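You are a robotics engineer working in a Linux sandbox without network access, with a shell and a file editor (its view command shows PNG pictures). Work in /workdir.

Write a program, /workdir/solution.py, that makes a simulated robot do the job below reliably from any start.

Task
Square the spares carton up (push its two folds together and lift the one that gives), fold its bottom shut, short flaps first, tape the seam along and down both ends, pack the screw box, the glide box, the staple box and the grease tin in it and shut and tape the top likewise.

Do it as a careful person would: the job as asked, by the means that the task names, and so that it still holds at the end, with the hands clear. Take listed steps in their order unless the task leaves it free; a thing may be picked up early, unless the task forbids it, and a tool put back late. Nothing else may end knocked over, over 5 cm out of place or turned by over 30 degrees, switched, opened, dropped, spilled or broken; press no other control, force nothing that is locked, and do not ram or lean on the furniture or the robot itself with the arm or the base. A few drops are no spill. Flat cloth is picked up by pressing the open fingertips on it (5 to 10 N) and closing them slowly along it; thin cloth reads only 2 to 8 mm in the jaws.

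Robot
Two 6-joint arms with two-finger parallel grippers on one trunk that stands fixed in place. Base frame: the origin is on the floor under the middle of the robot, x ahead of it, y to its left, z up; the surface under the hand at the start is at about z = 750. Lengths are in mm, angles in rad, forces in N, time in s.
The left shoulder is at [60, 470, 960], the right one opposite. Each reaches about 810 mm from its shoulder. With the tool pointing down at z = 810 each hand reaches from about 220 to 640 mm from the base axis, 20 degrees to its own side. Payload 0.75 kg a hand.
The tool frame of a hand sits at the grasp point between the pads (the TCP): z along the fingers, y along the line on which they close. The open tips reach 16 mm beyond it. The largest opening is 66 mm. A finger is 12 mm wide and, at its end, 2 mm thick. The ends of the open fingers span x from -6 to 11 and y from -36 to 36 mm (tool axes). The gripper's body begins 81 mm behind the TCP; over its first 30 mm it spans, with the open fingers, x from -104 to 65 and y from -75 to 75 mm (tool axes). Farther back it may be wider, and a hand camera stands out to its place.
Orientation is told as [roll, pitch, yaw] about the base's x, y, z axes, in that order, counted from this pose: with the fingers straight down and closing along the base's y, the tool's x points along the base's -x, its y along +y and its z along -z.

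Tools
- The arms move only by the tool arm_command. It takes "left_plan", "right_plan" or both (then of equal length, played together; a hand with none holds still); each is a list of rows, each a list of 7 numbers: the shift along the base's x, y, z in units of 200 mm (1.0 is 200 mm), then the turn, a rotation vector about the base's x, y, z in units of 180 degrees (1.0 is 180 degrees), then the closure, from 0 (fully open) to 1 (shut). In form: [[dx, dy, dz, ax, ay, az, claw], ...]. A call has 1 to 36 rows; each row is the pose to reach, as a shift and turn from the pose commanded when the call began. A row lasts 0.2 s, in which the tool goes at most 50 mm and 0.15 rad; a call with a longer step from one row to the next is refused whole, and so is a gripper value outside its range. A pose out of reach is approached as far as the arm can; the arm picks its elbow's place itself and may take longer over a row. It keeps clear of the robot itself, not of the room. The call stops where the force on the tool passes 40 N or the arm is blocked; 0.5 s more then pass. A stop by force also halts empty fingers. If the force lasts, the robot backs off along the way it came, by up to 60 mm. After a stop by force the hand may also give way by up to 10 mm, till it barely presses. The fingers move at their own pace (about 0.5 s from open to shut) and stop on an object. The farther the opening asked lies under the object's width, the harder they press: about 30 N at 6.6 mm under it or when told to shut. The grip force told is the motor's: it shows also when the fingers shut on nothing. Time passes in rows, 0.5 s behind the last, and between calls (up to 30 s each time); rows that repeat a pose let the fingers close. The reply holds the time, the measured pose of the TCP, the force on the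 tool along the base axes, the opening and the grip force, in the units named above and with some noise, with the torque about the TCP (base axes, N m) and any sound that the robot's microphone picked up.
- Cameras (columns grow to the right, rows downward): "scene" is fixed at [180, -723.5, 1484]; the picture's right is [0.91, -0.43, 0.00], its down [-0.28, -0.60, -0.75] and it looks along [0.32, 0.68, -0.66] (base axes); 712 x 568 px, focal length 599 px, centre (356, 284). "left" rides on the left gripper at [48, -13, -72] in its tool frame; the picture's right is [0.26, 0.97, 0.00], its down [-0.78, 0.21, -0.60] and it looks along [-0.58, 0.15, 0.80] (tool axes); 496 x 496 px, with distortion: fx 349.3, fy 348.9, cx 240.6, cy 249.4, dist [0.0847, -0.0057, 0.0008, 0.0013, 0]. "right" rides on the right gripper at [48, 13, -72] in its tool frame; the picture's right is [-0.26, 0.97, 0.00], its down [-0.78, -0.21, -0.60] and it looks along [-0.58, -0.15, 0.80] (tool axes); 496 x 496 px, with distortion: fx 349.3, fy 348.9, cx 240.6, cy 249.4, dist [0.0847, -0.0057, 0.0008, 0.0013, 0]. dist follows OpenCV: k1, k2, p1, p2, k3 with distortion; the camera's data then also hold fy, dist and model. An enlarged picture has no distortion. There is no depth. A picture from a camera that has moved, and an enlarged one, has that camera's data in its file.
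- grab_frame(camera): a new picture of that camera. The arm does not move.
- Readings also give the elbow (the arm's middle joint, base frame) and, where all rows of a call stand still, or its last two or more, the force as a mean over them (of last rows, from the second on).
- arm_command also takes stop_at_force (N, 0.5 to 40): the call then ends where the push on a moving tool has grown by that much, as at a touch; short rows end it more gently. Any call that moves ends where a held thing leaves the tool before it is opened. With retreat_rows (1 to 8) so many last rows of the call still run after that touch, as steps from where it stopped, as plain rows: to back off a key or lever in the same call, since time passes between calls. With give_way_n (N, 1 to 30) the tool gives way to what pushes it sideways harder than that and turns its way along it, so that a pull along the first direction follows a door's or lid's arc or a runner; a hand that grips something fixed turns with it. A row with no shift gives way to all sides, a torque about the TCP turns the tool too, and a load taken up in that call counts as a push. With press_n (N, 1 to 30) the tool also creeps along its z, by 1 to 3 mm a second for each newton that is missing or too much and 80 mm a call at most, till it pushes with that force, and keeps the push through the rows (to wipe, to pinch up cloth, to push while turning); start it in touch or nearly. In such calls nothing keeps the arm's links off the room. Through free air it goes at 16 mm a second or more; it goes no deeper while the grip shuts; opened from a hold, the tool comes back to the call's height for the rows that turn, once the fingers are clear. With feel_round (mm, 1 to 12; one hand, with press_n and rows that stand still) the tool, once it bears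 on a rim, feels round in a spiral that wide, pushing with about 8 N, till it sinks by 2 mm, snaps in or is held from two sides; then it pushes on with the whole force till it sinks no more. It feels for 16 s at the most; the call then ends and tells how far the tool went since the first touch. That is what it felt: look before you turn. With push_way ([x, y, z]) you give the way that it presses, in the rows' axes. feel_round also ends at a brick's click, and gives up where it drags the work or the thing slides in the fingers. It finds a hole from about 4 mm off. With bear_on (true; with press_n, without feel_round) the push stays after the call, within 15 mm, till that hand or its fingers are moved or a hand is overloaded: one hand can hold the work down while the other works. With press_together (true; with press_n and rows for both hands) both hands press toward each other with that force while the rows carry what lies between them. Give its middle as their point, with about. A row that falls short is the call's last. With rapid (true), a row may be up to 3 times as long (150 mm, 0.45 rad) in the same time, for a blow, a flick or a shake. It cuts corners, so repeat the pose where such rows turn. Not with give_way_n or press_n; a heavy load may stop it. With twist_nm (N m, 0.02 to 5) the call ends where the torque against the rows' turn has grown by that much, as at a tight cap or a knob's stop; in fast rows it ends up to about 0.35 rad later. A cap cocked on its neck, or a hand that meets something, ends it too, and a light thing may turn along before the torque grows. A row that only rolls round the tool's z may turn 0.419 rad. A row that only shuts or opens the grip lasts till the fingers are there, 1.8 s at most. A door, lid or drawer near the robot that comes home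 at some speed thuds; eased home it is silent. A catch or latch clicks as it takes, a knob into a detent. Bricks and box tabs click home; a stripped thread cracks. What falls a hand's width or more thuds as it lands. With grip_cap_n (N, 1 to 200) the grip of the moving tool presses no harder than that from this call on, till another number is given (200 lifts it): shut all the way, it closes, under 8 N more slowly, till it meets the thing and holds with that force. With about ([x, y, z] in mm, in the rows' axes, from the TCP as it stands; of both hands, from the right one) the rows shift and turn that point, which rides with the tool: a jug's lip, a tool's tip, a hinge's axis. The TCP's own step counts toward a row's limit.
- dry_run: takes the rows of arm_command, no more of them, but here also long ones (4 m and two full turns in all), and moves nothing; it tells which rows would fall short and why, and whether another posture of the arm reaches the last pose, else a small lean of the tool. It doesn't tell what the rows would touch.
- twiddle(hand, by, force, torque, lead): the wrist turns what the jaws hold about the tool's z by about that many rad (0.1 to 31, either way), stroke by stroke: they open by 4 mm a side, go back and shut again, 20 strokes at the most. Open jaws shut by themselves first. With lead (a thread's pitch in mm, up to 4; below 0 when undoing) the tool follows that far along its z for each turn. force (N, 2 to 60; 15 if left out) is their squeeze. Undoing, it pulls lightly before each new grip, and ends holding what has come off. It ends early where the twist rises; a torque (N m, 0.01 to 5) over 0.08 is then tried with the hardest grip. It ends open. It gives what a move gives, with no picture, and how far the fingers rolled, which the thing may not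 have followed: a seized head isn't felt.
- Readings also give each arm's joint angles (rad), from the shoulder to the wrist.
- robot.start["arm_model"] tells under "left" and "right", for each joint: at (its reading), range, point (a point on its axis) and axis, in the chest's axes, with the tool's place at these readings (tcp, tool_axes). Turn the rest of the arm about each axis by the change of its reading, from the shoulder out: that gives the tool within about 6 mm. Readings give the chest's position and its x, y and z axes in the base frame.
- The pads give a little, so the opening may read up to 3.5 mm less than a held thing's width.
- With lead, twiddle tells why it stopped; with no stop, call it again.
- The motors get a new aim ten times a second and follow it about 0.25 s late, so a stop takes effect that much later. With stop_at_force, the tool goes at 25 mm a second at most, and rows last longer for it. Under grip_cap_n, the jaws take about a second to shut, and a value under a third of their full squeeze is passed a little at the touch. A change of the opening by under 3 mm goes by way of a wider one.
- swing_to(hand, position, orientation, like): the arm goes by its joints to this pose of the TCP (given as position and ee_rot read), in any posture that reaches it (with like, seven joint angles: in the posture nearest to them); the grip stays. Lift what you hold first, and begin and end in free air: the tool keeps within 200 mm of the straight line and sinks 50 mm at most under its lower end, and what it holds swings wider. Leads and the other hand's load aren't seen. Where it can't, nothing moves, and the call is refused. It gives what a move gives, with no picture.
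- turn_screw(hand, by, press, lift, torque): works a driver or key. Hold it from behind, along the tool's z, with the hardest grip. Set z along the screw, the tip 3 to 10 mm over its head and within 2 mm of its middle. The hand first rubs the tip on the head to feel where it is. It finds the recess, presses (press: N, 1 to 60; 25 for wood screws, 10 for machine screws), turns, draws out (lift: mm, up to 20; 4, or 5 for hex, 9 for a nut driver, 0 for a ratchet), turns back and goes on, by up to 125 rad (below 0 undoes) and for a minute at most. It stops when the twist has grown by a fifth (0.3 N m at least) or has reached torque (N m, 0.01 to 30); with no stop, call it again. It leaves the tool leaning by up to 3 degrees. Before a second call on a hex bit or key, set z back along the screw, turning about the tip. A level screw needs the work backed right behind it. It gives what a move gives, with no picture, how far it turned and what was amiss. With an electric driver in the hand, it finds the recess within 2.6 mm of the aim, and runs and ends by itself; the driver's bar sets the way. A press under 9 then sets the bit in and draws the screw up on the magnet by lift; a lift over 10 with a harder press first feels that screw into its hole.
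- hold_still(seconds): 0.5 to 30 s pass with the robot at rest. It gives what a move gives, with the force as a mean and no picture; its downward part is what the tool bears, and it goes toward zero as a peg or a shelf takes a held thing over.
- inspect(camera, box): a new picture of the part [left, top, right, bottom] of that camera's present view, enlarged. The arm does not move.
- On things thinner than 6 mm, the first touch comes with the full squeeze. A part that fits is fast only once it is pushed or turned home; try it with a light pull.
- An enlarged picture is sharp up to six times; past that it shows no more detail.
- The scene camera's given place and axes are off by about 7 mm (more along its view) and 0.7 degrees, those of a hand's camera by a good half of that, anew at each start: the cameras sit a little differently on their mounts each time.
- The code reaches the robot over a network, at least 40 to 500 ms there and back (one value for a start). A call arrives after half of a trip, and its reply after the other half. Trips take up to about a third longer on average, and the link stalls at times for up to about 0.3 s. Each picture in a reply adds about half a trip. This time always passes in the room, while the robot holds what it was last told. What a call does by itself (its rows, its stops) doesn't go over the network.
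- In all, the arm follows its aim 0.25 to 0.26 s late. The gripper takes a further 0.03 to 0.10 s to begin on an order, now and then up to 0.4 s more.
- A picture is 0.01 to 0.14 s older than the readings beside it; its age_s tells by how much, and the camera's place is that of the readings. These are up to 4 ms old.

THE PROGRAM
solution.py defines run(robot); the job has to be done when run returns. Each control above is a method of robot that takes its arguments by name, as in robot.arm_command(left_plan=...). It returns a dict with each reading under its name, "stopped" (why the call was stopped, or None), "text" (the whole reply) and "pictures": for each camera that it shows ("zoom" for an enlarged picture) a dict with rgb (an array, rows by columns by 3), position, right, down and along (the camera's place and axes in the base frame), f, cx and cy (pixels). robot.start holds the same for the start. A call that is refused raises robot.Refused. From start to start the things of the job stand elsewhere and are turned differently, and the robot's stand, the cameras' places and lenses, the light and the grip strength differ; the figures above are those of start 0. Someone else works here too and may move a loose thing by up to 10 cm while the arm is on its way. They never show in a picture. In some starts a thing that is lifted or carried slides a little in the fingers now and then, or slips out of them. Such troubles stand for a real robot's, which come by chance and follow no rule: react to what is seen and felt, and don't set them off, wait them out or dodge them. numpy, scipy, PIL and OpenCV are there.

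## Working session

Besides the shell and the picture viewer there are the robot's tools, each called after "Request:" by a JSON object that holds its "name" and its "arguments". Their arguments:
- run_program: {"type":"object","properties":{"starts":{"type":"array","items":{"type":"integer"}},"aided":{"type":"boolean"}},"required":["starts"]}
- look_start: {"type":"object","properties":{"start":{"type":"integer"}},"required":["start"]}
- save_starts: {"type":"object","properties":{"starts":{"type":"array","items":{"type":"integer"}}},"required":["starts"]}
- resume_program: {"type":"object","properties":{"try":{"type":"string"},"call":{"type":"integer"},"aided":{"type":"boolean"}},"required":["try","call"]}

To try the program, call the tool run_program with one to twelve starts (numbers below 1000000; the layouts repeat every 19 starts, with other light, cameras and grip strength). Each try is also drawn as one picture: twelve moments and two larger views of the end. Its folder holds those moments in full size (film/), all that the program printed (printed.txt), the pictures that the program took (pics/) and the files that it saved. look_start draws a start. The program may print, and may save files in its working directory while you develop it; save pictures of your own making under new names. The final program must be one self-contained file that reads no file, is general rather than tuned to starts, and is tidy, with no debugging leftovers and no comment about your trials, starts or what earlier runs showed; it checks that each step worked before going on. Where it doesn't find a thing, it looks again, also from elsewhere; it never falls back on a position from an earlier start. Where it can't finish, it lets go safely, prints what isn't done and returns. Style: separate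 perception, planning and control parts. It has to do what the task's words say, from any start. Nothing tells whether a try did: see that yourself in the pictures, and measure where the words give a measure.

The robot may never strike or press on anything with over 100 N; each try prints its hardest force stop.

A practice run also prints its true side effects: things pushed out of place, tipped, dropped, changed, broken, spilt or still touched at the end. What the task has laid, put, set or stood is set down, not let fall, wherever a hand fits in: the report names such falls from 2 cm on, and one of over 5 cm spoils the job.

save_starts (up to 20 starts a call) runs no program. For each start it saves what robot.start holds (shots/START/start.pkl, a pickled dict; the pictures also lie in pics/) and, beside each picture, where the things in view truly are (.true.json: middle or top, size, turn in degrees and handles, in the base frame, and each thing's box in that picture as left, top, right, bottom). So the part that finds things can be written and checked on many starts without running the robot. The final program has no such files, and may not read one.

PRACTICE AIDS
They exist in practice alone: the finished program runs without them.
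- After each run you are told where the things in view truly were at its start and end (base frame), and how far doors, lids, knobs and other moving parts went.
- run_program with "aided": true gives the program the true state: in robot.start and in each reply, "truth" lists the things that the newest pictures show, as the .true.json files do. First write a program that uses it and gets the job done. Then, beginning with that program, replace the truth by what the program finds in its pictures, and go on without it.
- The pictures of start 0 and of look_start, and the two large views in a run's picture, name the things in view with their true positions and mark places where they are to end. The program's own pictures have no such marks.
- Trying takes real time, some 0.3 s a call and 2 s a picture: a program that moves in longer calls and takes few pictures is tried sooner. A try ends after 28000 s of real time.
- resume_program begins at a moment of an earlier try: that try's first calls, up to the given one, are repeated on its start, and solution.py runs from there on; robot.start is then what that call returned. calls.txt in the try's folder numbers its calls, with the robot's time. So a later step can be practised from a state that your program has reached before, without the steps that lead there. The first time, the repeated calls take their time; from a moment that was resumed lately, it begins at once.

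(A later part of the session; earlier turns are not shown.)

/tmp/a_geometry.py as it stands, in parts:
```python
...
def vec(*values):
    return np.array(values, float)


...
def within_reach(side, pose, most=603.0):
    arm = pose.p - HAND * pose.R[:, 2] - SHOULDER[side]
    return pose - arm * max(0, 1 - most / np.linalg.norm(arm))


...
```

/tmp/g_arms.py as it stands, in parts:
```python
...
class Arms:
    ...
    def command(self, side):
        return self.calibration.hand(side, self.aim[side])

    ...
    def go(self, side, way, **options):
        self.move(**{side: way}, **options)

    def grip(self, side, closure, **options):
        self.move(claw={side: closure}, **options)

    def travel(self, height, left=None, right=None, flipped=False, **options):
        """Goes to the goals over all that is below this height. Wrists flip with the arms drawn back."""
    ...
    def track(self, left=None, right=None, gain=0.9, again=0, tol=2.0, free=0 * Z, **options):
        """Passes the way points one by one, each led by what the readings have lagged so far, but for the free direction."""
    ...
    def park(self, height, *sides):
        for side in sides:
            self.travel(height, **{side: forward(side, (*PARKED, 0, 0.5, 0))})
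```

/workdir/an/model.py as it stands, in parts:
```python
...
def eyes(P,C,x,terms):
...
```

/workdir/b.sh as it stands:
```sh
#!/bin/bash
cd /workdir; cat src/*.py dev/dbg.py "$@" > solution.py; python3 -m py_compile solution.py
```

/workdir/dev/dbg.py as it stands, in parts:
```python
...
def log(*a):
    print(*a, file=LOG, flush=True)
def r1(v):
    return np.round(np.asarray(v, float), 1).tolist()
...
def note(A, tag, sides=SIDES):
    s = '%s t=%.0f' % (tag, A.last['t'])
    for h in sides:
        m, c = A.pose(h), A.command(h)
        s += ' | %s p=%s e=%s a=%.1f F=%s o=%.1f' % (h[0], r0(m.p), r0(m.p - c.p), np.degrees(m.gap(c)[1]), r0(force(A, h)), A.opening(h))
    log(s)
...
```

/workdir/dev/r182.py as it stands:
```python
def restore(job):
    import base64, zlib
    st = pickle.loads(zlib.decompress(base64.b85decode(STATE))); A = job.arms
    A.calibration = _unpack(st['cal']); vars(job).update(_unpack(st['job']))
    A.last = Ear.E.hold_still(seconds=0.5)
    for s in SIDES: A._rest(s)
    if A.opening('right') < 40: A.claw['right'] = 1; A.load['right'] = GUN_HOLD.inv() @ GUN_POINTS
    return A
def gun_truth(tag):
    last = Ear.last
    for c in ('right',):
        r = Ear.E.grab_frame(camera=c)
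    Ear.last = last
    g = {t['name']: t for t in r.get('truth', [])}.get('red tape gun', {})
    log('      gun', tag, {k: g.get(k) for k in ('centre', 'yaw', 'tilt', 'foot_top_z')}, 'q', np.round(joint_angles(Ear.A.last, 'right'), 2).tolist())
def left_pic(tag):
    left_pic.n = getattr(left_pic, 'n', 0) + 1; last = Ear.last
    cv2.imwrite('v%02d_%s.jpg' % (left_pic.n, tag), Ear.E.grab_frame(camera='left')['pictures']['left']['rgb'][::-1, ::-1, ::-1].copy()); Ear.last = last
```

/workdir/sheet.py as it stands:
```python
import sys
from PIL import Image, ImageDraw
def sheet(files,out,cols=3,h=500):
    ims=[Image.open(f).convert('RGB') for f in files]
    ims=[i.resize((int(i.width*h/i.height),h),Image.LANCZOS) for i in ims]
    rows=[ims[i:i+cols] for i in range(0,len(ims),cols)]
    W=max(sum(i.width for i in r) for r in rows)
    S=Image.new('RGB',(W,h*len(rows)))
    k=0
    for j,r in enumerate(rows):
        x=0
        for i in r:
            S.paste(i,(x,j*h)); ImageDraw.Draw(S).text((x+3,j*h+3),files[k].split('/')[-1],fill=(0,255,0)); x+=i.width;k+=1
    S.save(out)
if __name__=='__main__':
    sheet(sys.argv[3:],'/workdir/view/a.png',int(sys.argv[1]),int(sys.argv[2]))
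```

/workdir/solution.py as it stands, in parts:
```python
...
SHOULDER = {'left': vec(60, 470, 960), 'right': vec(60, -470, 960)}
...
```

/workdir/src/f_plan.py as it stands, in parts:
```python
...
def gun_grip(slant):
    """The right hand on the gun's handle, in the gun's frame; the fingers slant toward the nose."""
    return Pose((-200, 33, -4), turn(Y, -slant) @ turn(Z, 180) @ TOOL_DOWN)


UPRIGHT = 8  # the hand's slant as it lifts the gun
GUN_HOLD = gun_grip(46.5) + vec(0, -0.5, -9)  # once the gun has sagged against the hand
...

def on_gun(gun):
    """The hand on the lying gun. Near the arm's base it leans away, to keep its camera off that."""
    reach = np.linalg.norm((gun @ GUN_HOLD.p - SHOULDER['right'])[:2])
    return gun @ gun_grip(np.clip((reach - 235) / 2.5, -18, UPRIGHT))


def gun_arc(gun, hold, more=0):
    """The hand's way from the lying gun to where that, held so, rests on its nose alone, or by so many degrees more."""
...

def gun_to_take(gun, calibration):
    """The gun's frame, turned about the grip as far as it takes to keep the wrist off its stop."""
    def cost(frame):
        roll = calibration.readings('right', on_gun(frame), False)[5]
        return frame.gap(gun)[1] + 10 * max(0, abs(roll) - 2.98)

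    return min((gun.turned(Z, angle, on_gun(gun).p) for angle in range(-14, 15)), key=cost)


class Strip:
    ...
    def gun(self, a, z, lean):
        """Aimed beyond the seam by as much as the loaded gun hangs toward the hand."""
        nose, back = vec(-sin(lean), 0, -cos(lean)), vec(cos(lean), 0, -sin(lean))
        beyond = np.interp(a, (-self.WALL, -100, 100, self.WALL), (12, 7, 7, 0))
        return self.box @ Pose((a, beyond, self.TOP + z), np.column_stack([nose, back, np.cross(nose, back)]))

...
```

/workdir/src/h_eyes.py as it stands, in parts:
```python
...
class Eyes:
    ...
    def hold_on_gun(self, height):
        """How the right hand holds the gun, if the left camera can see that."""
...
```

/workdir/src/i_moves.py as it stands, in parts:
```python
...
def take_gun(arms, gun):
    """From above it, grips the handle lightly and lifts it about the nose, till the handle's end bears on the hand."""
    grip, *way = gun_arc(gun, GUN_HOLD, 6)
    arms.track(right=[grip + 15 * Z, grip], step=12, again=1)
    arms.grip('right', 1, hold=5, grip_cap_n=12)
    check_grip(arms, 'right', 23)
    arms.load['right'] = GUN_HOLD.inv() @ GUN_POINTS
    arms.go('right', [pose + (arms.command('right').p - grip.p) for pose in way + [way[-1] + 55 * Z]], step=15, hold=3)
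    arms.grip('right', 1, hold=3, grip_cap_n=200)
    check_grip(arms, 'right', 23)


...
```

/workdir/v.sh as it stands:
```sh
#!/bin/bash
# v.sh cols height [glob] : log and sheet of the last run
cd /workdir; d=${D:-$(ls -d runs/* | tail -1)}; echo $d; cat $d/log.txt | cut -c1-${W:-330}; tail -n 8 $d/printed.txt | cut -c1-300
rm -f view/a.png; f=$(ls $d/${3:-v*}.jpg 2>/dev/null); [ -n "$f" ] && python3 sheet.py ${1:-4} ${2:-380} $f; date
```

```bash
cd /workdir; python3 - <<'E'
from PIL import Image
ims=[Image.open(f'runs/119_start184/pics/{n}.png').convert('RGB') for n in ('164_right','168_right','201_right')]
W=Image.new('RGB',(496*3,496))
for i,m in enumerate(ims): W.paste(m,(496*i,0))
W.save('view/a.png')
E
```

```text
(no output)
```

View /workdir/view/a.png

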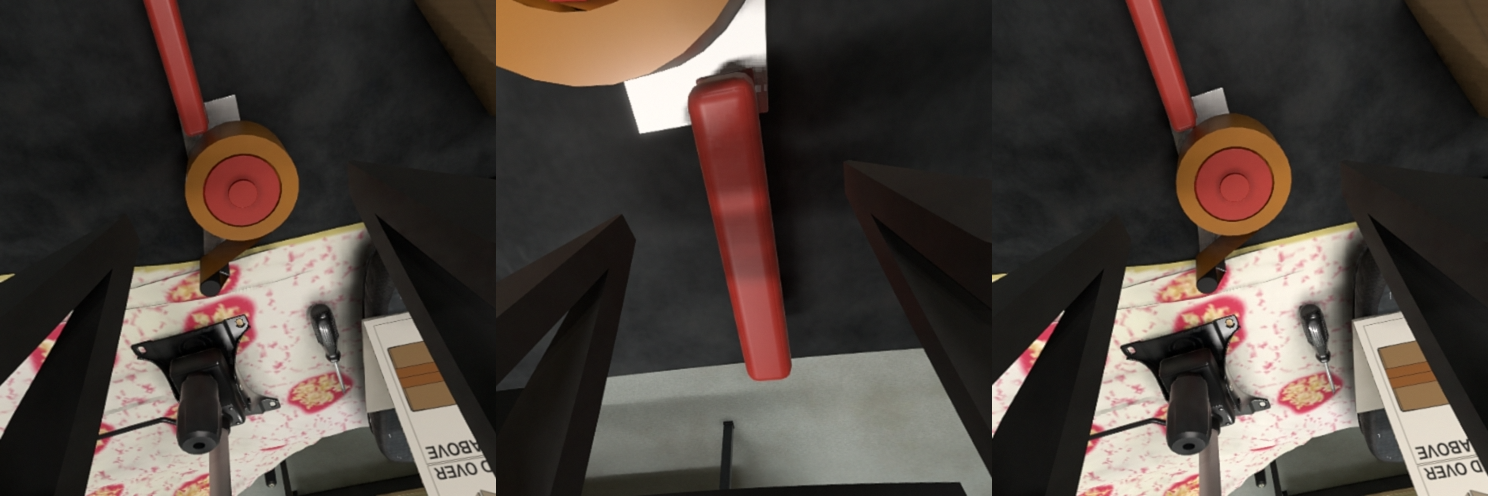

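```bash
cd /workdir; cat > /tmp/w.py <<'E'
SNAP = False
def main(job):
    A = restore(job); note(A, 'start', ['right']); gun_truth('')
    grip, *way = gun_arc(job.gun_home, GUN_HOLD, 6); off = A.command('right').p - grip.p; log('off', r1(off))
    way = [pose - back * job.gun_home.R[:, 0] for pose, back in zip(way, np.linspace(3, 38, 6))]
    try:
        for i, pose in enumerate(way + [way[-1] + 55 * Z]):
            A.go('right', pose + off, step=15); note(A, 'w%d' % i, ['right']); gun_truth('')
        A.grip('right', 1, hold=3, grip_cap_n=200); gun_truth('firm')
        A.travel(job.height, right=job.gun_home @ gun_grip(UPRIGHT) + vec(70, 0, 330), hold=1)
        hold = job.eyes.hold_on_gun(job.height); A.park(job.height, 'left')
        way = gun_arc(job.gun_home, hold)[::-1]
        for rise in (60, 12):
            A.track(right=within_reach('right', way[0] + rise * Z, 595), step=20); note(A, 'd%d' % rise, ['right']); gun_truth('')
        A.go('right', way[0], step=6); note(A, 'd0', ['right']); gun_truth('')
        A.grip('right', 1, hold=2, grip_cap_n=12)
        for i, pose in enumerate(way[1:]):
            A.go('right', pose, step=12); note(A, 'p%d' % i, ['right']); gun_truth('')
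    except Trouble as e:
        note(A, 'stop', ['right']); gun_truth('stop')
E
./b.sh dev/spy.py dev/st184.py dev/r182.py /tmp/w.py
```

```text
(no output)
```

Request:
{"name": "resume_program", "arguments": {"try": "119_start184", "call": 142, "aided": true}}

```text
start 184: the program ran to its end; ended at 335 s after 47 calls; force stops 0; side effects: tape gun is still touched; picture: runs/121_start184/film.png
truly, at the start (base frame, mm): spares carton middle [434.0, -67.0, 752.0], turned -83.0 degrees; screw box middle [504.0, 346.0, 771.0], turned 114.0 degrees; spares carton inside top [392.0, -72.0, 828.0], turned -83.0 degrees; glide box middle [372.0, 388.0, 781.0], turned 114.0 degrees; staple box middle [465.0, 429.0, 768.0], turned 114.0 degrees; grease tin middle [409.0, 304.0, 774.0], turned 114.0 degrees; spares carton left bottom flap middle [348.0, -43.0, 758.0], turned to 0.0 degrees (shut 90.0, open 0.0); spares carton front bottom flap middle [348.0, -78.0, 752.0], turned to 0.0 degrees (shut 90.0, open 0.0); spares carton left wall middle [429.0, -32.0, 758.0], turned to 2.0 degrees (shut 90.0, open 0.0); spares carton back bottom flap middle [367.0, -227.0, 761.0], turned to 0.0 degrees (shut 90.0, open 0.0); spares carton left top flap middle [511.0, -22.0, 758.0], turned to 0.0 degrees (shut 90.0, open 0.0); picking tray middle [438.0, 367.0, 757.0], turned 114.0 degrees; spares carton front top flap middle [520.0, -56.0, 752.0], turned to 0.0 degrees (shut 90.0, open 0.0); spares carton back wall middle [453.0, -216.0, 761.0], turned to 178.0 degrees (shut 90.0, open 0.0); spares carton right bottom flap middle [375.0, -261.0, 754.0], turned to -0.0 degrees (shut 90.0, open 0.0); spares carton right wall middle [457.0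, -251.0, 754.0], turned to 2.0 degrees (shut 90.0, open 0.0)
truly, at the end (base frame, mm): spares carton middle [312.0, -211.0, 874.0], turned -51.0 degrees; screw box middle [504.0, 346.0, 771.0], turned 114.0 degrees; spares carton inside top [372.0, -163.0, 916.0], turned -51.0 degrees; glide box middle [372.0, 388.0, 781.0], turned 114.0 degrees; staple box middle [465.0, 429.0, 768.0], turned 114.0 degrees; grease tin middle [409.0, 304.0, 774.0], turned 114.0 degrees; red tape gun middle [455.0, -477.0, 780.0], turned 3.0 degrees; spares carton right top flap middle [444.0, -253.0, 792.0], turned to -0.0 degrees (shut 90.0, open 0.0); spares carton right wall middle [444.0, -253.0, 874.0], turned to 87.4 degrees (shut 90.0, open 0.0); spares carton right bottom flap middle [422.0, -222.0, 919.0], turned to 88.9 degrees (shut 90.0, open 0.0); spares carton front bottom flap middle [334.0, -194.0, 948.0], turned to 46.8 degrees (shut 90.0, open 0.0); spares carton back top flap middle [435.0, -121.0, 788.0], turned to 1.6 degrees (shut 90.0, open 0.0); flat screwdriver middle [818.0, -392.0, 764.0], turned 6.0 degrees; tension knob middle [764.0, -589.0, 846.0], turned to 720.0 degrees (shut 0.0, open 2160.0); spares carton back wall middle [436.0, -120.0, 874.0], turned to 92.6 degrees (shut 90.0, open 0.0); spares carton back bottom flap middle [414.0, -138.0, 948.0], turned to 47.3 degrees (shut 90.0, open 0.0)
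truly, parts that move: spares carton left bottom flap turns from 90 (shut) to 0 (open) degrees: 0 at the start, 0 to 89 on the way, 89 at the end; spares carton front bottom flap turns from 90 (shut) to 0 (open) degrees: 0 at the start, 0 to 46.8 on the way, 46.8 at the end; spares carton left wall turns from 90 (shut) to 0 (open) degrees: 2 at the start, 2 to 87.4 on the way, 87.4 at the end; spares carton back bottom flap turns from 90 (shut) to 0 (open) degrees: 0 at the start, 0 to 47.3 on the way, 47.3 at the end; spares carton left top flap turns from 90 (shut) to 0 (open) degrees: 0 at the start, 0 to 0 on the way, 0 at the end; spares carton front top flap turns from 90 (shut) to 0 (open) degrees: 0 at the start, 0 to 1.3 on the way, 1.3 at the end; spares carton back wall turns from 90 (shut) to 0 (open) degrees: 178 at the start, 92.6 to 178 on the way, 92.6 at the end; spares carton right bottom flap turns from 90 (shut) to 0 (open) degrees: -0 at the start, -0 to 88.9 on the way, 88.9 at the end
```

```bash
cd /workdir; W=200 ./v.sh; cat src/*.py > solution.py
```

```text
runs/121_start184
start t=295 | r p=397,-495,770 e=0,0,0 a=0.0 F=1,0,6 o=22.8
      gun  {'centre': [459.0, -479.0, 779.0], 'yaw': -1.0, 'tilt': 0, 'foot_top_z': [750.0, 808.0]} q [-0.08, 0.33, 2.26, 0.02, 0.39, 2.96]
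off [-2.0, 0.9, -3.1]
w0 t=297 | r p=398,-497,793 e=0,-2,-2 a=1.2 F=1,0,-12 o=22.2
      gun  {'centre': [462.0, -477.0, 792.0], 'yaw': 2.0, 'tilt': 11, 'foot_top_z': [735.0, 849.0]} q [-0.07, 0.26, 2.25, -0.01, 0.48, 3.01]
w1 t=298 | r p=400,-496,817 e=0,-1,-1 a=0.2 F=1,-1,-12 o=22.2
      gun  {'centre': [463.0, -474.0, 810.0], 'yaw': 3.0, 'tilt': 17, 'foot_top_z': [735.0, 885.0]} q [-0.07, 0.2, 2.23, -0.01, 0.56, 3.0]
w2 t=299 | r p=405,-496,841 e=2,-1,-1 a=0.4 F=2,-1,-12 o=22.2
      gun  {'centre': [467.0, -473.0, 827.0], 'yaw': 4.0, 'tilt': 24, 'foot_top_z': [734.0, 919.0]} q [-0.07, 0.14, 2.2, -0.02, 0.64, 3.01]
w3 t=300 | r p=411,-496,863 e=2,-1,-1 a=0.5 F=2,-1,-11 o=22.2
      gun  {'centre': [471.0, -473.0, 842.0], 'yaw': 4.0, 'tilt': 30, 'foot_top_z': [734.0, 950.0]} q [-0.06, 0.11, 2.15, -0.02, 0.72, 3.0]
w4 t=301 | r p=420,-495,882 e=3,-1,-1 a=0.6 F=1,0,-10 o=22.3
      gun  {'centre': [478.0, -472.0, 855.0], 'yaw': 5.0, 'tilt': 37, 'foot_top_z': [734.0, 977.0]} q [-0.06, 0.1, 2.09, -0.02, 0.8, 3.01]
w5 t=302 | r p=431,-494,900 e=2,-1,-1 a=0.4 F=0,-1,-11 o=22.2
      gun  {'centre': [489.0, -471.0, 872.0], 'yaw': 5.0, 'tilt': 38, 'foot_top_z': [748.0, 995.0]} q [-0.06, 0.09, 2.02, -0.02, 0.87, 3.02]
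w6 t=304 | r p=431,-494,953 e=3,-1,-3 a=0.3 F=2,0,-11 o=22.2
      gun  {'centre': [489.0, -471.0, 924.0], 'yaw': 5.0, 'tilt': 39, 'foot_top_z': [800.0, 1048.0]} q [-0.06, 0.02, 1.92, -0.02, 1.05, 3.02]
      gun firm {'centre': [489.0, -470.0, 925.0], 'yaw': 5.0, 'tilt': 39, 'foot_top_z': [801.0, 1049.0]} q [-0.05, 0.02, 1.92, -0.03, 1.05, 3.02]
    hold [-3.5, 0.1, -0.9, 3.3, -0.6, 0.9] m=0.64 d=1.6 first m=0.64 n=1 o=22.1 t=317 c=27
      true [-4.7, 2.0, -3.8] [6.5, 1.2, 0.5]
d60 t=325 | r p=448,-493,946 e=-4,-1,-5 a=1.3 F=1,0,0 o=22.1
      gun  {'centre': [506.0, -470.0, 917.0], 'yaw': 4.0, 'tilt': 39, 'foot_top_z': [792.0, 1042.0]} q [-0.05, 0.09, 1.86, -0.03, 1.06, 3.04]
d12 t=326 | r p=452,-492,905 e=-3,-1,-3 a=1.4 F=1,-1,0 o=22.1
      gun  {'centre': [509.0, -469.0, 876.0], 'yaw': 5.0, 'tilt': 39, 'foot_top_z': [752.0, 1000.0]} q [-0.05, 0.15, 1.92, -0.03, 0.92, 3.03]
d0 t=327 | r p=449,-491,891 e=-3,1,-1 a=0.6 F=1,0,4 o=22.1
      gun  {'centre': [507.0, -469.0, 864.0], 'yaw': 4.0, 'tilt': 38, 'foot_top_z': [741.0, 986.0]} q [-0.05, 0.16, 1.96, -0.02, 0.87, 3.03]
p0 t=330 | r p=435,-491,873 e=-2,2,-2 a=1.0 F=12,1,-5 o=22.2
      gun  {'centre': [496.0, -469.0, 851.0], 'yaw': 4.0, 'tilt': 32, 'foot_top_z': [741.0, 961.0]} q [-0.05, 0.16, 2.04, -0.02, 0.8, 3.02]
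p1 t=331 | r p=423,-493,856 e=-1,2,-1 a=1.1 F=1,1,2 o=22.2
      gun  {'centre': [485.0, -471.0, 839.0], 'yaw': 3.0, 'tilt': 26, 'foot_top_z': [741.0, 936.0]} q [-0.06, 0.16, 2.11, -0.02, 0.72, 3.0]
p2 t=332 | r p=412,-494,835 e=-2,1,-2 a=1.1 F=1,1,2 o=22.2
      gun  {'centre': [475.0, -472.0, 824.0], 'yaw': 3.0, 'tilt': 20, 'foot_top_z': [741.0, 907.0]} q [-0.06, 0.18, 2.17, -0.02, 0.64, 2.99]
p3 t=333 | r p=404,-494,815 e=-1,1,-1 a=0.8 F=1,1,3 o=22.3
      gun  {'centre': [468.0, -472.0, 810.0], 'yaw': 3.0, 'tilt': 14, 'foot_top_z': [741.0, 879.0]} q [-0.06, 0.21, 2.22, -0.02, 0.56, 3.0]
p4 t=334 | r p=397,-496,795 e=-2,0,0 a=0.7 F=1,1,3 o=22.3
      gun  {'centre': [460.0, -474.0, 793.0], 'yaw': 3.0, 'tilt': 11, 'foot_top_z': [736.0, 850.0]} q [-0.07, 0.26, 2.25, -0.0, 0.49, 2.98]
p5 t=335 | r p=394,-498,772 e=-2,-1,-1 a=0.7 F=1,-1,4 o=21.7
      gun  {'centre': [455.0, -477.0, 780.0], 'yaw': 3.0, 'tilt': 2, 'foot_top_z': [749.0, 811.0]} q [-0.08, 0.32, 2.27, -0.0, 0.41, 2.98]
END t=335 c=47
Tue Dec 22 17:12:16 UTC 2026
```

```bash
cd /workdir; for f in $(ls runs/*/log.txt | tail -70); do awk -v f=$f '/take_gun done/{t=1} /^    hold/{if(t){h=$0; t=2; next}} /^      true/{if(t==2){print f, h, $0; t=0}}' $f; done | sed 's/first m=.* o=/o=/; s/  */ /g' | cut -c1-190 | tail -50
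```

```text
runs/097_start105/log.txt hold [0.2, 0.4, 1.4, 1.0, -0.7, 0.6] m=0.63 d=0.9 o=21.7 t=563 c=229 true [2.5, 2.2, 3.2] [4.9, -1.0, 0.8]
runs/099_start105/log.txt hold [-15.6, 1.0, 0.4, 3.5, -4.4, 1.0] m=0.60 d=1.0 o=22.1 t=362 c=157 true [-13.9, 1.3, 1.9] [5.0, -5.1, 2.3]
runs/099_start105/log.txt hold [-33.5, 0.1, -9.5, 1.4, -43.3, -0.7] m=0.70 d=1.4 o=21.6 t=472 c=200 true [-33.9, -2.1, -11.2] [3.4, -42.3, -1.4]
runs/099_start105/log.txt hold [-41.9, 0.0, -9.9, 4.2, -41.5, -0.8] m=0.72 d=1.5 o=21.8 t=565 c=234 true [-42.6, -0.8, -11.6] [5.1, -41.8, -2.4]
runs/099_start105/log.txt hold [-36.9, -0.2, 1.4, -1.4, -19.6, 1.2] m=0.59 d=1.2 o=21.8 t=701 c=283 true [-34.5, 2.0, 3.5] [-0.0, -19.9, 0.9]
runs/099_start105/log.txt hold [-3.4, 0.4, 1.3, 0.5, -0.5, 0.5] m=0.61 d=0.9 o=21.9 t=827 c=325 true [-1.4, 1.0, 3.6] [-0.2, -0.9, 1.4]
runs/103_start134/log.txt hold [-3.1, 3.0, 4.0, -0.0, -3.6, -0.3] m=0.55 d=0.8 o=21.7 t=352 c=151 true [-1.8, 1.8, 10.7] [1.6, -2.8, -0.5]
runs/103_start134/log.txt hold [-3.6, 3.6, 1.5, -1.0, -1.3, -0.1] m=0.51 d=0.8 o=21.7 t=1102 c=521 true [-1.8, 2.5, 8.1] [2.9, -1.2, 0.4]
runs/103_start138/log.txt hold [-1.3, 0.4, -2.3, 4.4, 0.3, 0.5] m=0.67 d=0.9 o=21.9 t=322 c=150 true [1.7, -2.7, -5.7] [5.4, 0.4, 1.8]
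runs/103_start138/log.txt hold [-0.5, 0.8, -1.1, 1.3, -0.4, 1.4] m=0.54 d=0.8 o=22.0 t=1028 c=527 true [2.2, -3.8, -3.6] [1.0, -0.7, 2.4]
runs/103_start142/log.txt hold [-2.8, 1.1, -0.2, -1.0, -1.0, 1.7] m=0.65 d=0.9 o=21.9 t=311 c=150 true [0.3, 4.0, -2.3] [1.5, -1.3, 2.3]
runs/103_start142/log.txt hold [-5.1, 2.0, 0.0, 0.6, -0.3, -0.8] m=0.55 d=0.8 o=21.7 t=974 c=521 true [-2.3, 3.4, -2.6] [2.4, -1.1, 0.1]
runs/118_start182/log.txt hold [-0.3, 0.0, -1.0, 0.8, -1.7, 0.5] m=0.64 d=1.6 o=21.6 t=1247 c=85 true [4.4, 1.3, 7.4] [-1.6, -2.3, 1.7]
```

```bash
cd /workdir; python3 - <<'E'
import re
p='src/f_plan.py'; s=open(p).read()
s=s.replace('''def on_gun(gun):
    """The hand on the lying gun. Near the arm's base it leans away, to keep its camera off that."""
    reach = np.linalg.norm((gun @ GUN_HOLD.p - SHOULDER['right'])[:2])
    return gun @ gun_grip(np.clip((reach - 235) / 2.5, -18, UPRIGHT))
''','''def gun_reach(gun):
    return np.linalg.norm((gun @ GUN_HOLD.p - SHOULDER['right'])[:2])


def on_gun(gun):
    """The hand on the lying gun. Near the arm's base it leans away, to keep its camera off that."""
    return gun @ gun_grip(np.clip((gun_reach(gun) - 235) / 2.5, -18, UPRIGHT))
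''')
s=s.replace('''def gun_to_take(gun, calibration):''','''def gun_lift(gun):
    """The hand's way up. The gun's head swings forward as it tilts, so one that lies far out is drawn back first."""
    back = np.clip(gun_reach(gun) - 280, 0, 42) * gun.R[:, 0]
    way = [pose - min(i / 3, 1) * back for i, pose in enumerate(gun_arc(gun, GUN_HOLD, 6))]
    return way + [way[-1] + 55 * Z]


def gun_to_take(gun, calibration):''')
open(p,'w').write(s)
p='src/i_moves.py'; s=open(p).read()
s=s.replace("grip, *way = gun_arc(gun, GUN_HOLD, 6)","grip, *way = gun_lift(gun)")
s=s.replace("for pose in way + [way[-1] + 55 * Z]], step=15, hold=3)","for pose in way], step=15, hold=3)")
open(p,'w').write(s)
E
diff <(cat src/*.py) solution.py
cat > /tmp/w.py <<'E'
SNAP = False
def main(job):
    A = restore(job); note(A, 'start', ['right']); gun_truth('')
    grip, *way = gun_lift(job.gun_home); off = A.command('right').p - grip.p; log('off', r1(off), gun_reach(job.gun_home))
    try:
        for i, pose in enumerate(way):
            A.go('right', pose + off, step=15); note(A, 'w%d' % i, ['right']); gun_truth('')
        A.grip('right', 1, hold=3, grip_cap_n=200); gun_truth('firm')
        A.travel(job.height, right=job.gun_home @ gun_grip(UPRIGHT) + vec(70, 0, 330), hold=1)
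        hold = job.eyes.hold_on_gun(job.height)
    except Trouble as e:
        note(A, 'stop', ['right']); gun_truth('stop')
E
./b.sh dev/spy.py dev/st184.py dev/r182.py /tmp/w.py
```

```text
1011,1014d1010
< def gun_reach(gun):
<     return np.linalg.norm((gun @ GUN_HOLD.p - SHOULDER['right'])[:2])
< 
< 
1017c1013,1014
<     return gun @ gun_grip(np.clip((gun_reach(gun) - 235) / 2.5, -18, UPRIGHT))
---
>     reach = np.linalg.norm((gun @ GUN_HOLD.p - SHOULDER['right'])[:2])
>     return gun @ gun_grip(np.clip((reach - 235) / 2.5, -18, UPRIGHT))
1029,1035d1025
< def gun_lift(gun):
<     """The hand's way up. The gun's head swings forward as it tilts, so one that lies far out is drawn back first."""
<     back = np.clip(gun_reach(gun) - 280, 0, 42) * gun.R[:, 0]
<     way = [pose - min(i / 3, 1) * back for i, pose in enumerate(gun_arc(gun, GUN_HOLD, 6))]
<     return way + [way[-1] + 55 * Z]
< 
< 
1535c1525
<     grip, *way = gun_lift(gun)
---
>     grip, *way = gun_arc(gun, GUN_HOLD, 6)
1540c1530
<     arms.go('right', [pose + (arms.command('right').p - grip.p) for pose in way], step=15, hold=3)
---
>     arms.go('right', [pose + (arms.command('right').p - grip.p) for pose in way + [way[-1] + 55 * Z]], step=15, hold=3)
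```

Request:
{"name": "resume_program", "arguments": {"try": "119_start184", "call": 142, "aided": true}}

```text
start 184: the program ran to its end; ended at 317 s after 27 calls; force stops 0; side effects: tape gun is still touched; picture: runs/122_start184/film.png
truly, at the start (base frame, mm): spares carton middle [434.0, -67.0, 752.0], turned -83.0 degrees; screw box middle [504.0, 346.0, 771.0], turned 114.0 degrees; spares carton inside top [392.0, -72.0, 828.0], turned -83.0 degrees; glide box middle [372.0, 388.0, 781.0], turned 114.0 degrees; staple box middle [465.0, 429.0, 768.0], turned 114.0 degrees; grease tin middle [409.0, 304.0, 774.0], turned 114.0 degrees; spares carton left bottom flap middle [348.0, -43.0, 758.0], turned to 0.0 degrees (shut 90.0, open 0.0); spares carton front bottom flap middle [348.0, -78.0, 752.0], turned to 0.0 degrees (shut 90.0, open 0.0); spares carton left wall middle [429.0, -32.0, 758.0], turned to 2.0 degrees (shut 90.0, open 0.0); spares carton back bottom flap middle [367.0, -227.0, 761.0], turned to 0.0 degrees (shut 90.0, open 0.0); spares carton left top flap middle [511.0, -22.0, 758.0], turned to 0.0 degrees (shut 90.0, open 0.0); picking tray middle [438.0, 367.0, 757.0], turned 114.0 degrees; spares carton front top flap middle [520.0, -56.0, 752.0], turned to 0.0 degrees (shut 90.0, open 0.0); spares carton back wall middle [453.0, -216.0, 761.0], turned to 178.0 degrees (shut 90.0, open 0.0); spares carton right bottom flap middle [375.0, -261.0, 754.0], turned to -0.0 degrees (shut 90.0, open 0.0); spares carton right wall middle [457.0, -251.0, 754.0], turned to 2.0 degrees (shut 90.0, open 0.0)
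truly, at the end (base frame, mm): spares carton middle [312.0, -211.0, 874.0], turned -51.0 degrees; screw box middle [504.0, 346.0, 771.0], turned 114.0 degrees; spares carton inside top [372.0, -163.0, 916.0], turned -51.0 degrees; glide box middle [372.0, 388.0, 781.0], turned 114.0 degrees; staple box middle [465.0, 429.0, 768.0], turned 114.0 degrees; grease tin middle [409.0, 304.0, 774.0], turned 114.0 degrees; red tape gun middle [525.0, -474.0, 1066.0], turned 4.0 degrees; spares carton front bottom flap middle [334.0, -194.0, 948.0], turned to 46.8 degrees (shut 90.0, open 0.0); spares carton back bottom flap middle [414.0, -138.0, 948.0], turned to 47.3 degrees (shut 90.0, open 0.0); spares carton right bottom flap middle [422.0, -222.0, 919.0], turned to 88.9 degrees (shut 90.0, open 0.0); spares carton back wall middle [436.0, -120.0, 874.0], turned to 92.6 degrees (shut 90.0, open 0.0); spares carton right wall middle [444.0, -253.0, 874.0], turned to 87.4 degrees (shut 90.0, open 0.0); spares carton front top flap middle [313.0, -210.0, 788.0], turned to 1.3 degrees (shut 90.0, open 0.0); spares carton back top flap middle [435.0, -121.0, 788.0], turned to 1.6 degrees (shut 90.0, open 0.0); spares carton right top flap middle [444.0, -253.0, 792.0], turned to -0.0 degrees (shut 90.0, open 0.0); gas lift column middle [846.0, -584.0, 1078.0], slid to 100.0 (shut 0.0, open 100.0)
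truly, parts that move: spares carton left bottom flap turns from 90 (shut) to 0 (open) degrees: 0 at the start, 0 to 89 on the way, 89 at the end; spares carton front bottom flap turns from 90 (shut) to 0 (open) degrees: 0 at the start, 0 to 46.8 on the way, 46.8 at the end; spares carton left wall turns from 90 (shut) to 0 (open) degrees: 2 at the start, 2 to 87.4 on the way, 87.4 at the end; spares carton back bottom flap turns from 90 (shut) to 0 (open) degrees: 0 at the start, 0 to 47.3 on the way, 47.3 at the end; spares carton left top flap turns from 90 (shut) to 0 (open) degrees: 0 at the start, 0 to 0 on the way, 0 at the end; spares carton front top flap turns from 90 (shut) to 0 (open) degrees: 0 at the start, 0 to 1.3 on the way, 1.3 at the end; spares carton back wall turns from 90 (shut) to 0 (open) degrees: 178 at the start, 92.6 to 178 on the way, 92.6 at the end; spares carton right bottom flap turns from 90 (shut) to 0 (open) degrees: -0 at the start, -0 to 88.9 on the way, 88.9 at the end
```

```bash
cd /workdir; W=200 ./v.sh; cat src/*.py > solution.py; grep -h "conf tape gun\|conf .*gun" runs/*/log.txt -H | sed -E 's/.*start([0-9]+)\/log.txt:.*gun \[([^]]*)\].*/\1 \2/' | awk '{k=$1%19; if(!(k in s)){s[k]=$2}} END{for(k in s) print k, s[k]}' | sort -n
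```

```text
runs/122_start184
start t=295 | r p=397,-495,770 e=0,0,0 a=0.0 F=1,0,6 o=22.8
      gun  {'centre': [459.0, -479.0, 779.0], 'yaw': -1.0, 'tilt': 0, 'foot_top_z': [750.0, 808.0]} q [-0.08, 0.33, 2.26, 0.02, 0.39, 2.96]
off [-2.0, 0.9, -3.1] 339.7250896689855
w0 t=296 | r p=389,-496,794 e=2,0,0 a=0.2 F=6,1,-10 o=22.2
      gun  {'centre': [452.0, -475.0, 793.0], 'yaw': 3.0, 'tilt': 11, 'foot_top_z': [735.0, 850.0]} q [-0.08, 0.24, 2.29, -0.0, 0.46, 2.98]
w1 t=298 | r p=383,-496,818 e=2,1,-1 a=0.4 F=9,-1,-10 o=22.2
      gun  {'centre': [446.0, -473.0, 811.0], 'yaw': 4.0, 'tilt': 17, 'foot_top_z': [735.0, 886.0]} q [-0.08, 0.15, 2.3, 0.0, 0.53, 2.97]
w2 t=299 | r p=380,-497,841 e=2,0,0 a=0.7 F=3,0,-12 o=22.2
      gun  {'centre': [442.0, -473.0, 827.0], 'yaw': 5.0, 'tilt': 24, 'foot_top_z': [734.0, 920.0]} q [-0.08, 0.08, 2.29, -0.01, 0.61, 2.98]
w3 t=300 | r p=393,-498,863 e=2,-1,0 a=0.7 F=1,-1,-11 o=22.2
      gun  {'centre': [453.0, -474.0, 842.0], 'yaw': 5.0, 'tilt': 30, 'foot_top_z': [736.0, 948.0]} q [-0.08, 0.06, 2.22, -0.02, 0.71, 2.98]
w4 t=301 | r p=410,-495,884 e=3,0,1 a=0.7 F=-2,1,-7 o=22.2
      gun  {'centre': [468.0, -472.0, 857.0], 'yaw': 5.0, 'tilt': 38, 'foot_top_z': [736.0, 978.0]} q [-0.06, 0.06, 2.13, -0.02, 0.79, 3.0]
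w5 t=302 | r p=427,-494,899 e=2,-1,-1 a=0.4 F=-10,0,-4 o=22.4
      gun  {'centre': [485.0, -472.0, 871.0], 'yaw': 5.0, 'tilt': 39, 'foot_top_z': [748.0, 994.0]} q [-0.06, 0.08, 2.04, -0.02, 0.87, 3.02]
w6 t=303 | r p=428,-494,952 e=3,0,-3 a=0.4 F=3,0,-10 o=22.4
      gun  {'centre': [485.0, -471.0, 924.0], 'yaw': 5.0, 'tilt': 39, 'foot_top_z': [801.0, 1047.0]} q [-0.06, 0.01, 1.94, -0.03, 1.04, 3.02]
      gun firm {'centre': [486.0, -471.0, 925.0], 'yaw': 5.0, 'tilt': 39, 'foot_top_z': [802.0, 1048.0]} q [-0.06, 0.0, 1.94, -0.03, 1.05, 3.02]
    hold [-4.1, -0.1, -1.3, 3.8, -0.2, 0.6] m=0.62 d=1.6 first m=0.62 n=1 o=21.7 t=317 c=27
      true [-4.6, 2.1, -3.7] [4.9, 0.3, 0.6]
END t=317 c=27
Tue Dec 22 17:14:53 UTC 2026
0 499,-570,748,0
1 489,-575,747,0
2 450,-417,749,0
3 448,-519,749,2
4 488,-571,747,0
5 500,-466,749,0
6 501,-622,747,0
7 443,-622,751,0
8 447,-522,751,0
9 401,-422,750,0
10 393,-474,749,0
11 403,-570,751,0
12 435,-419,751,-1
13 494,-470,748,0
14 388,-428,748,-1
15 389,-573,746,0
16 491,-523,750,0
17 449,-522,749,0
18 445,-521,750,0
```

```bash
cd /workdir; cmp <(cat src/*.py) solution.py && python3 -m py_compile solution.py && cp -r src old/src_123 && echo ok
```

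```text
ok
```

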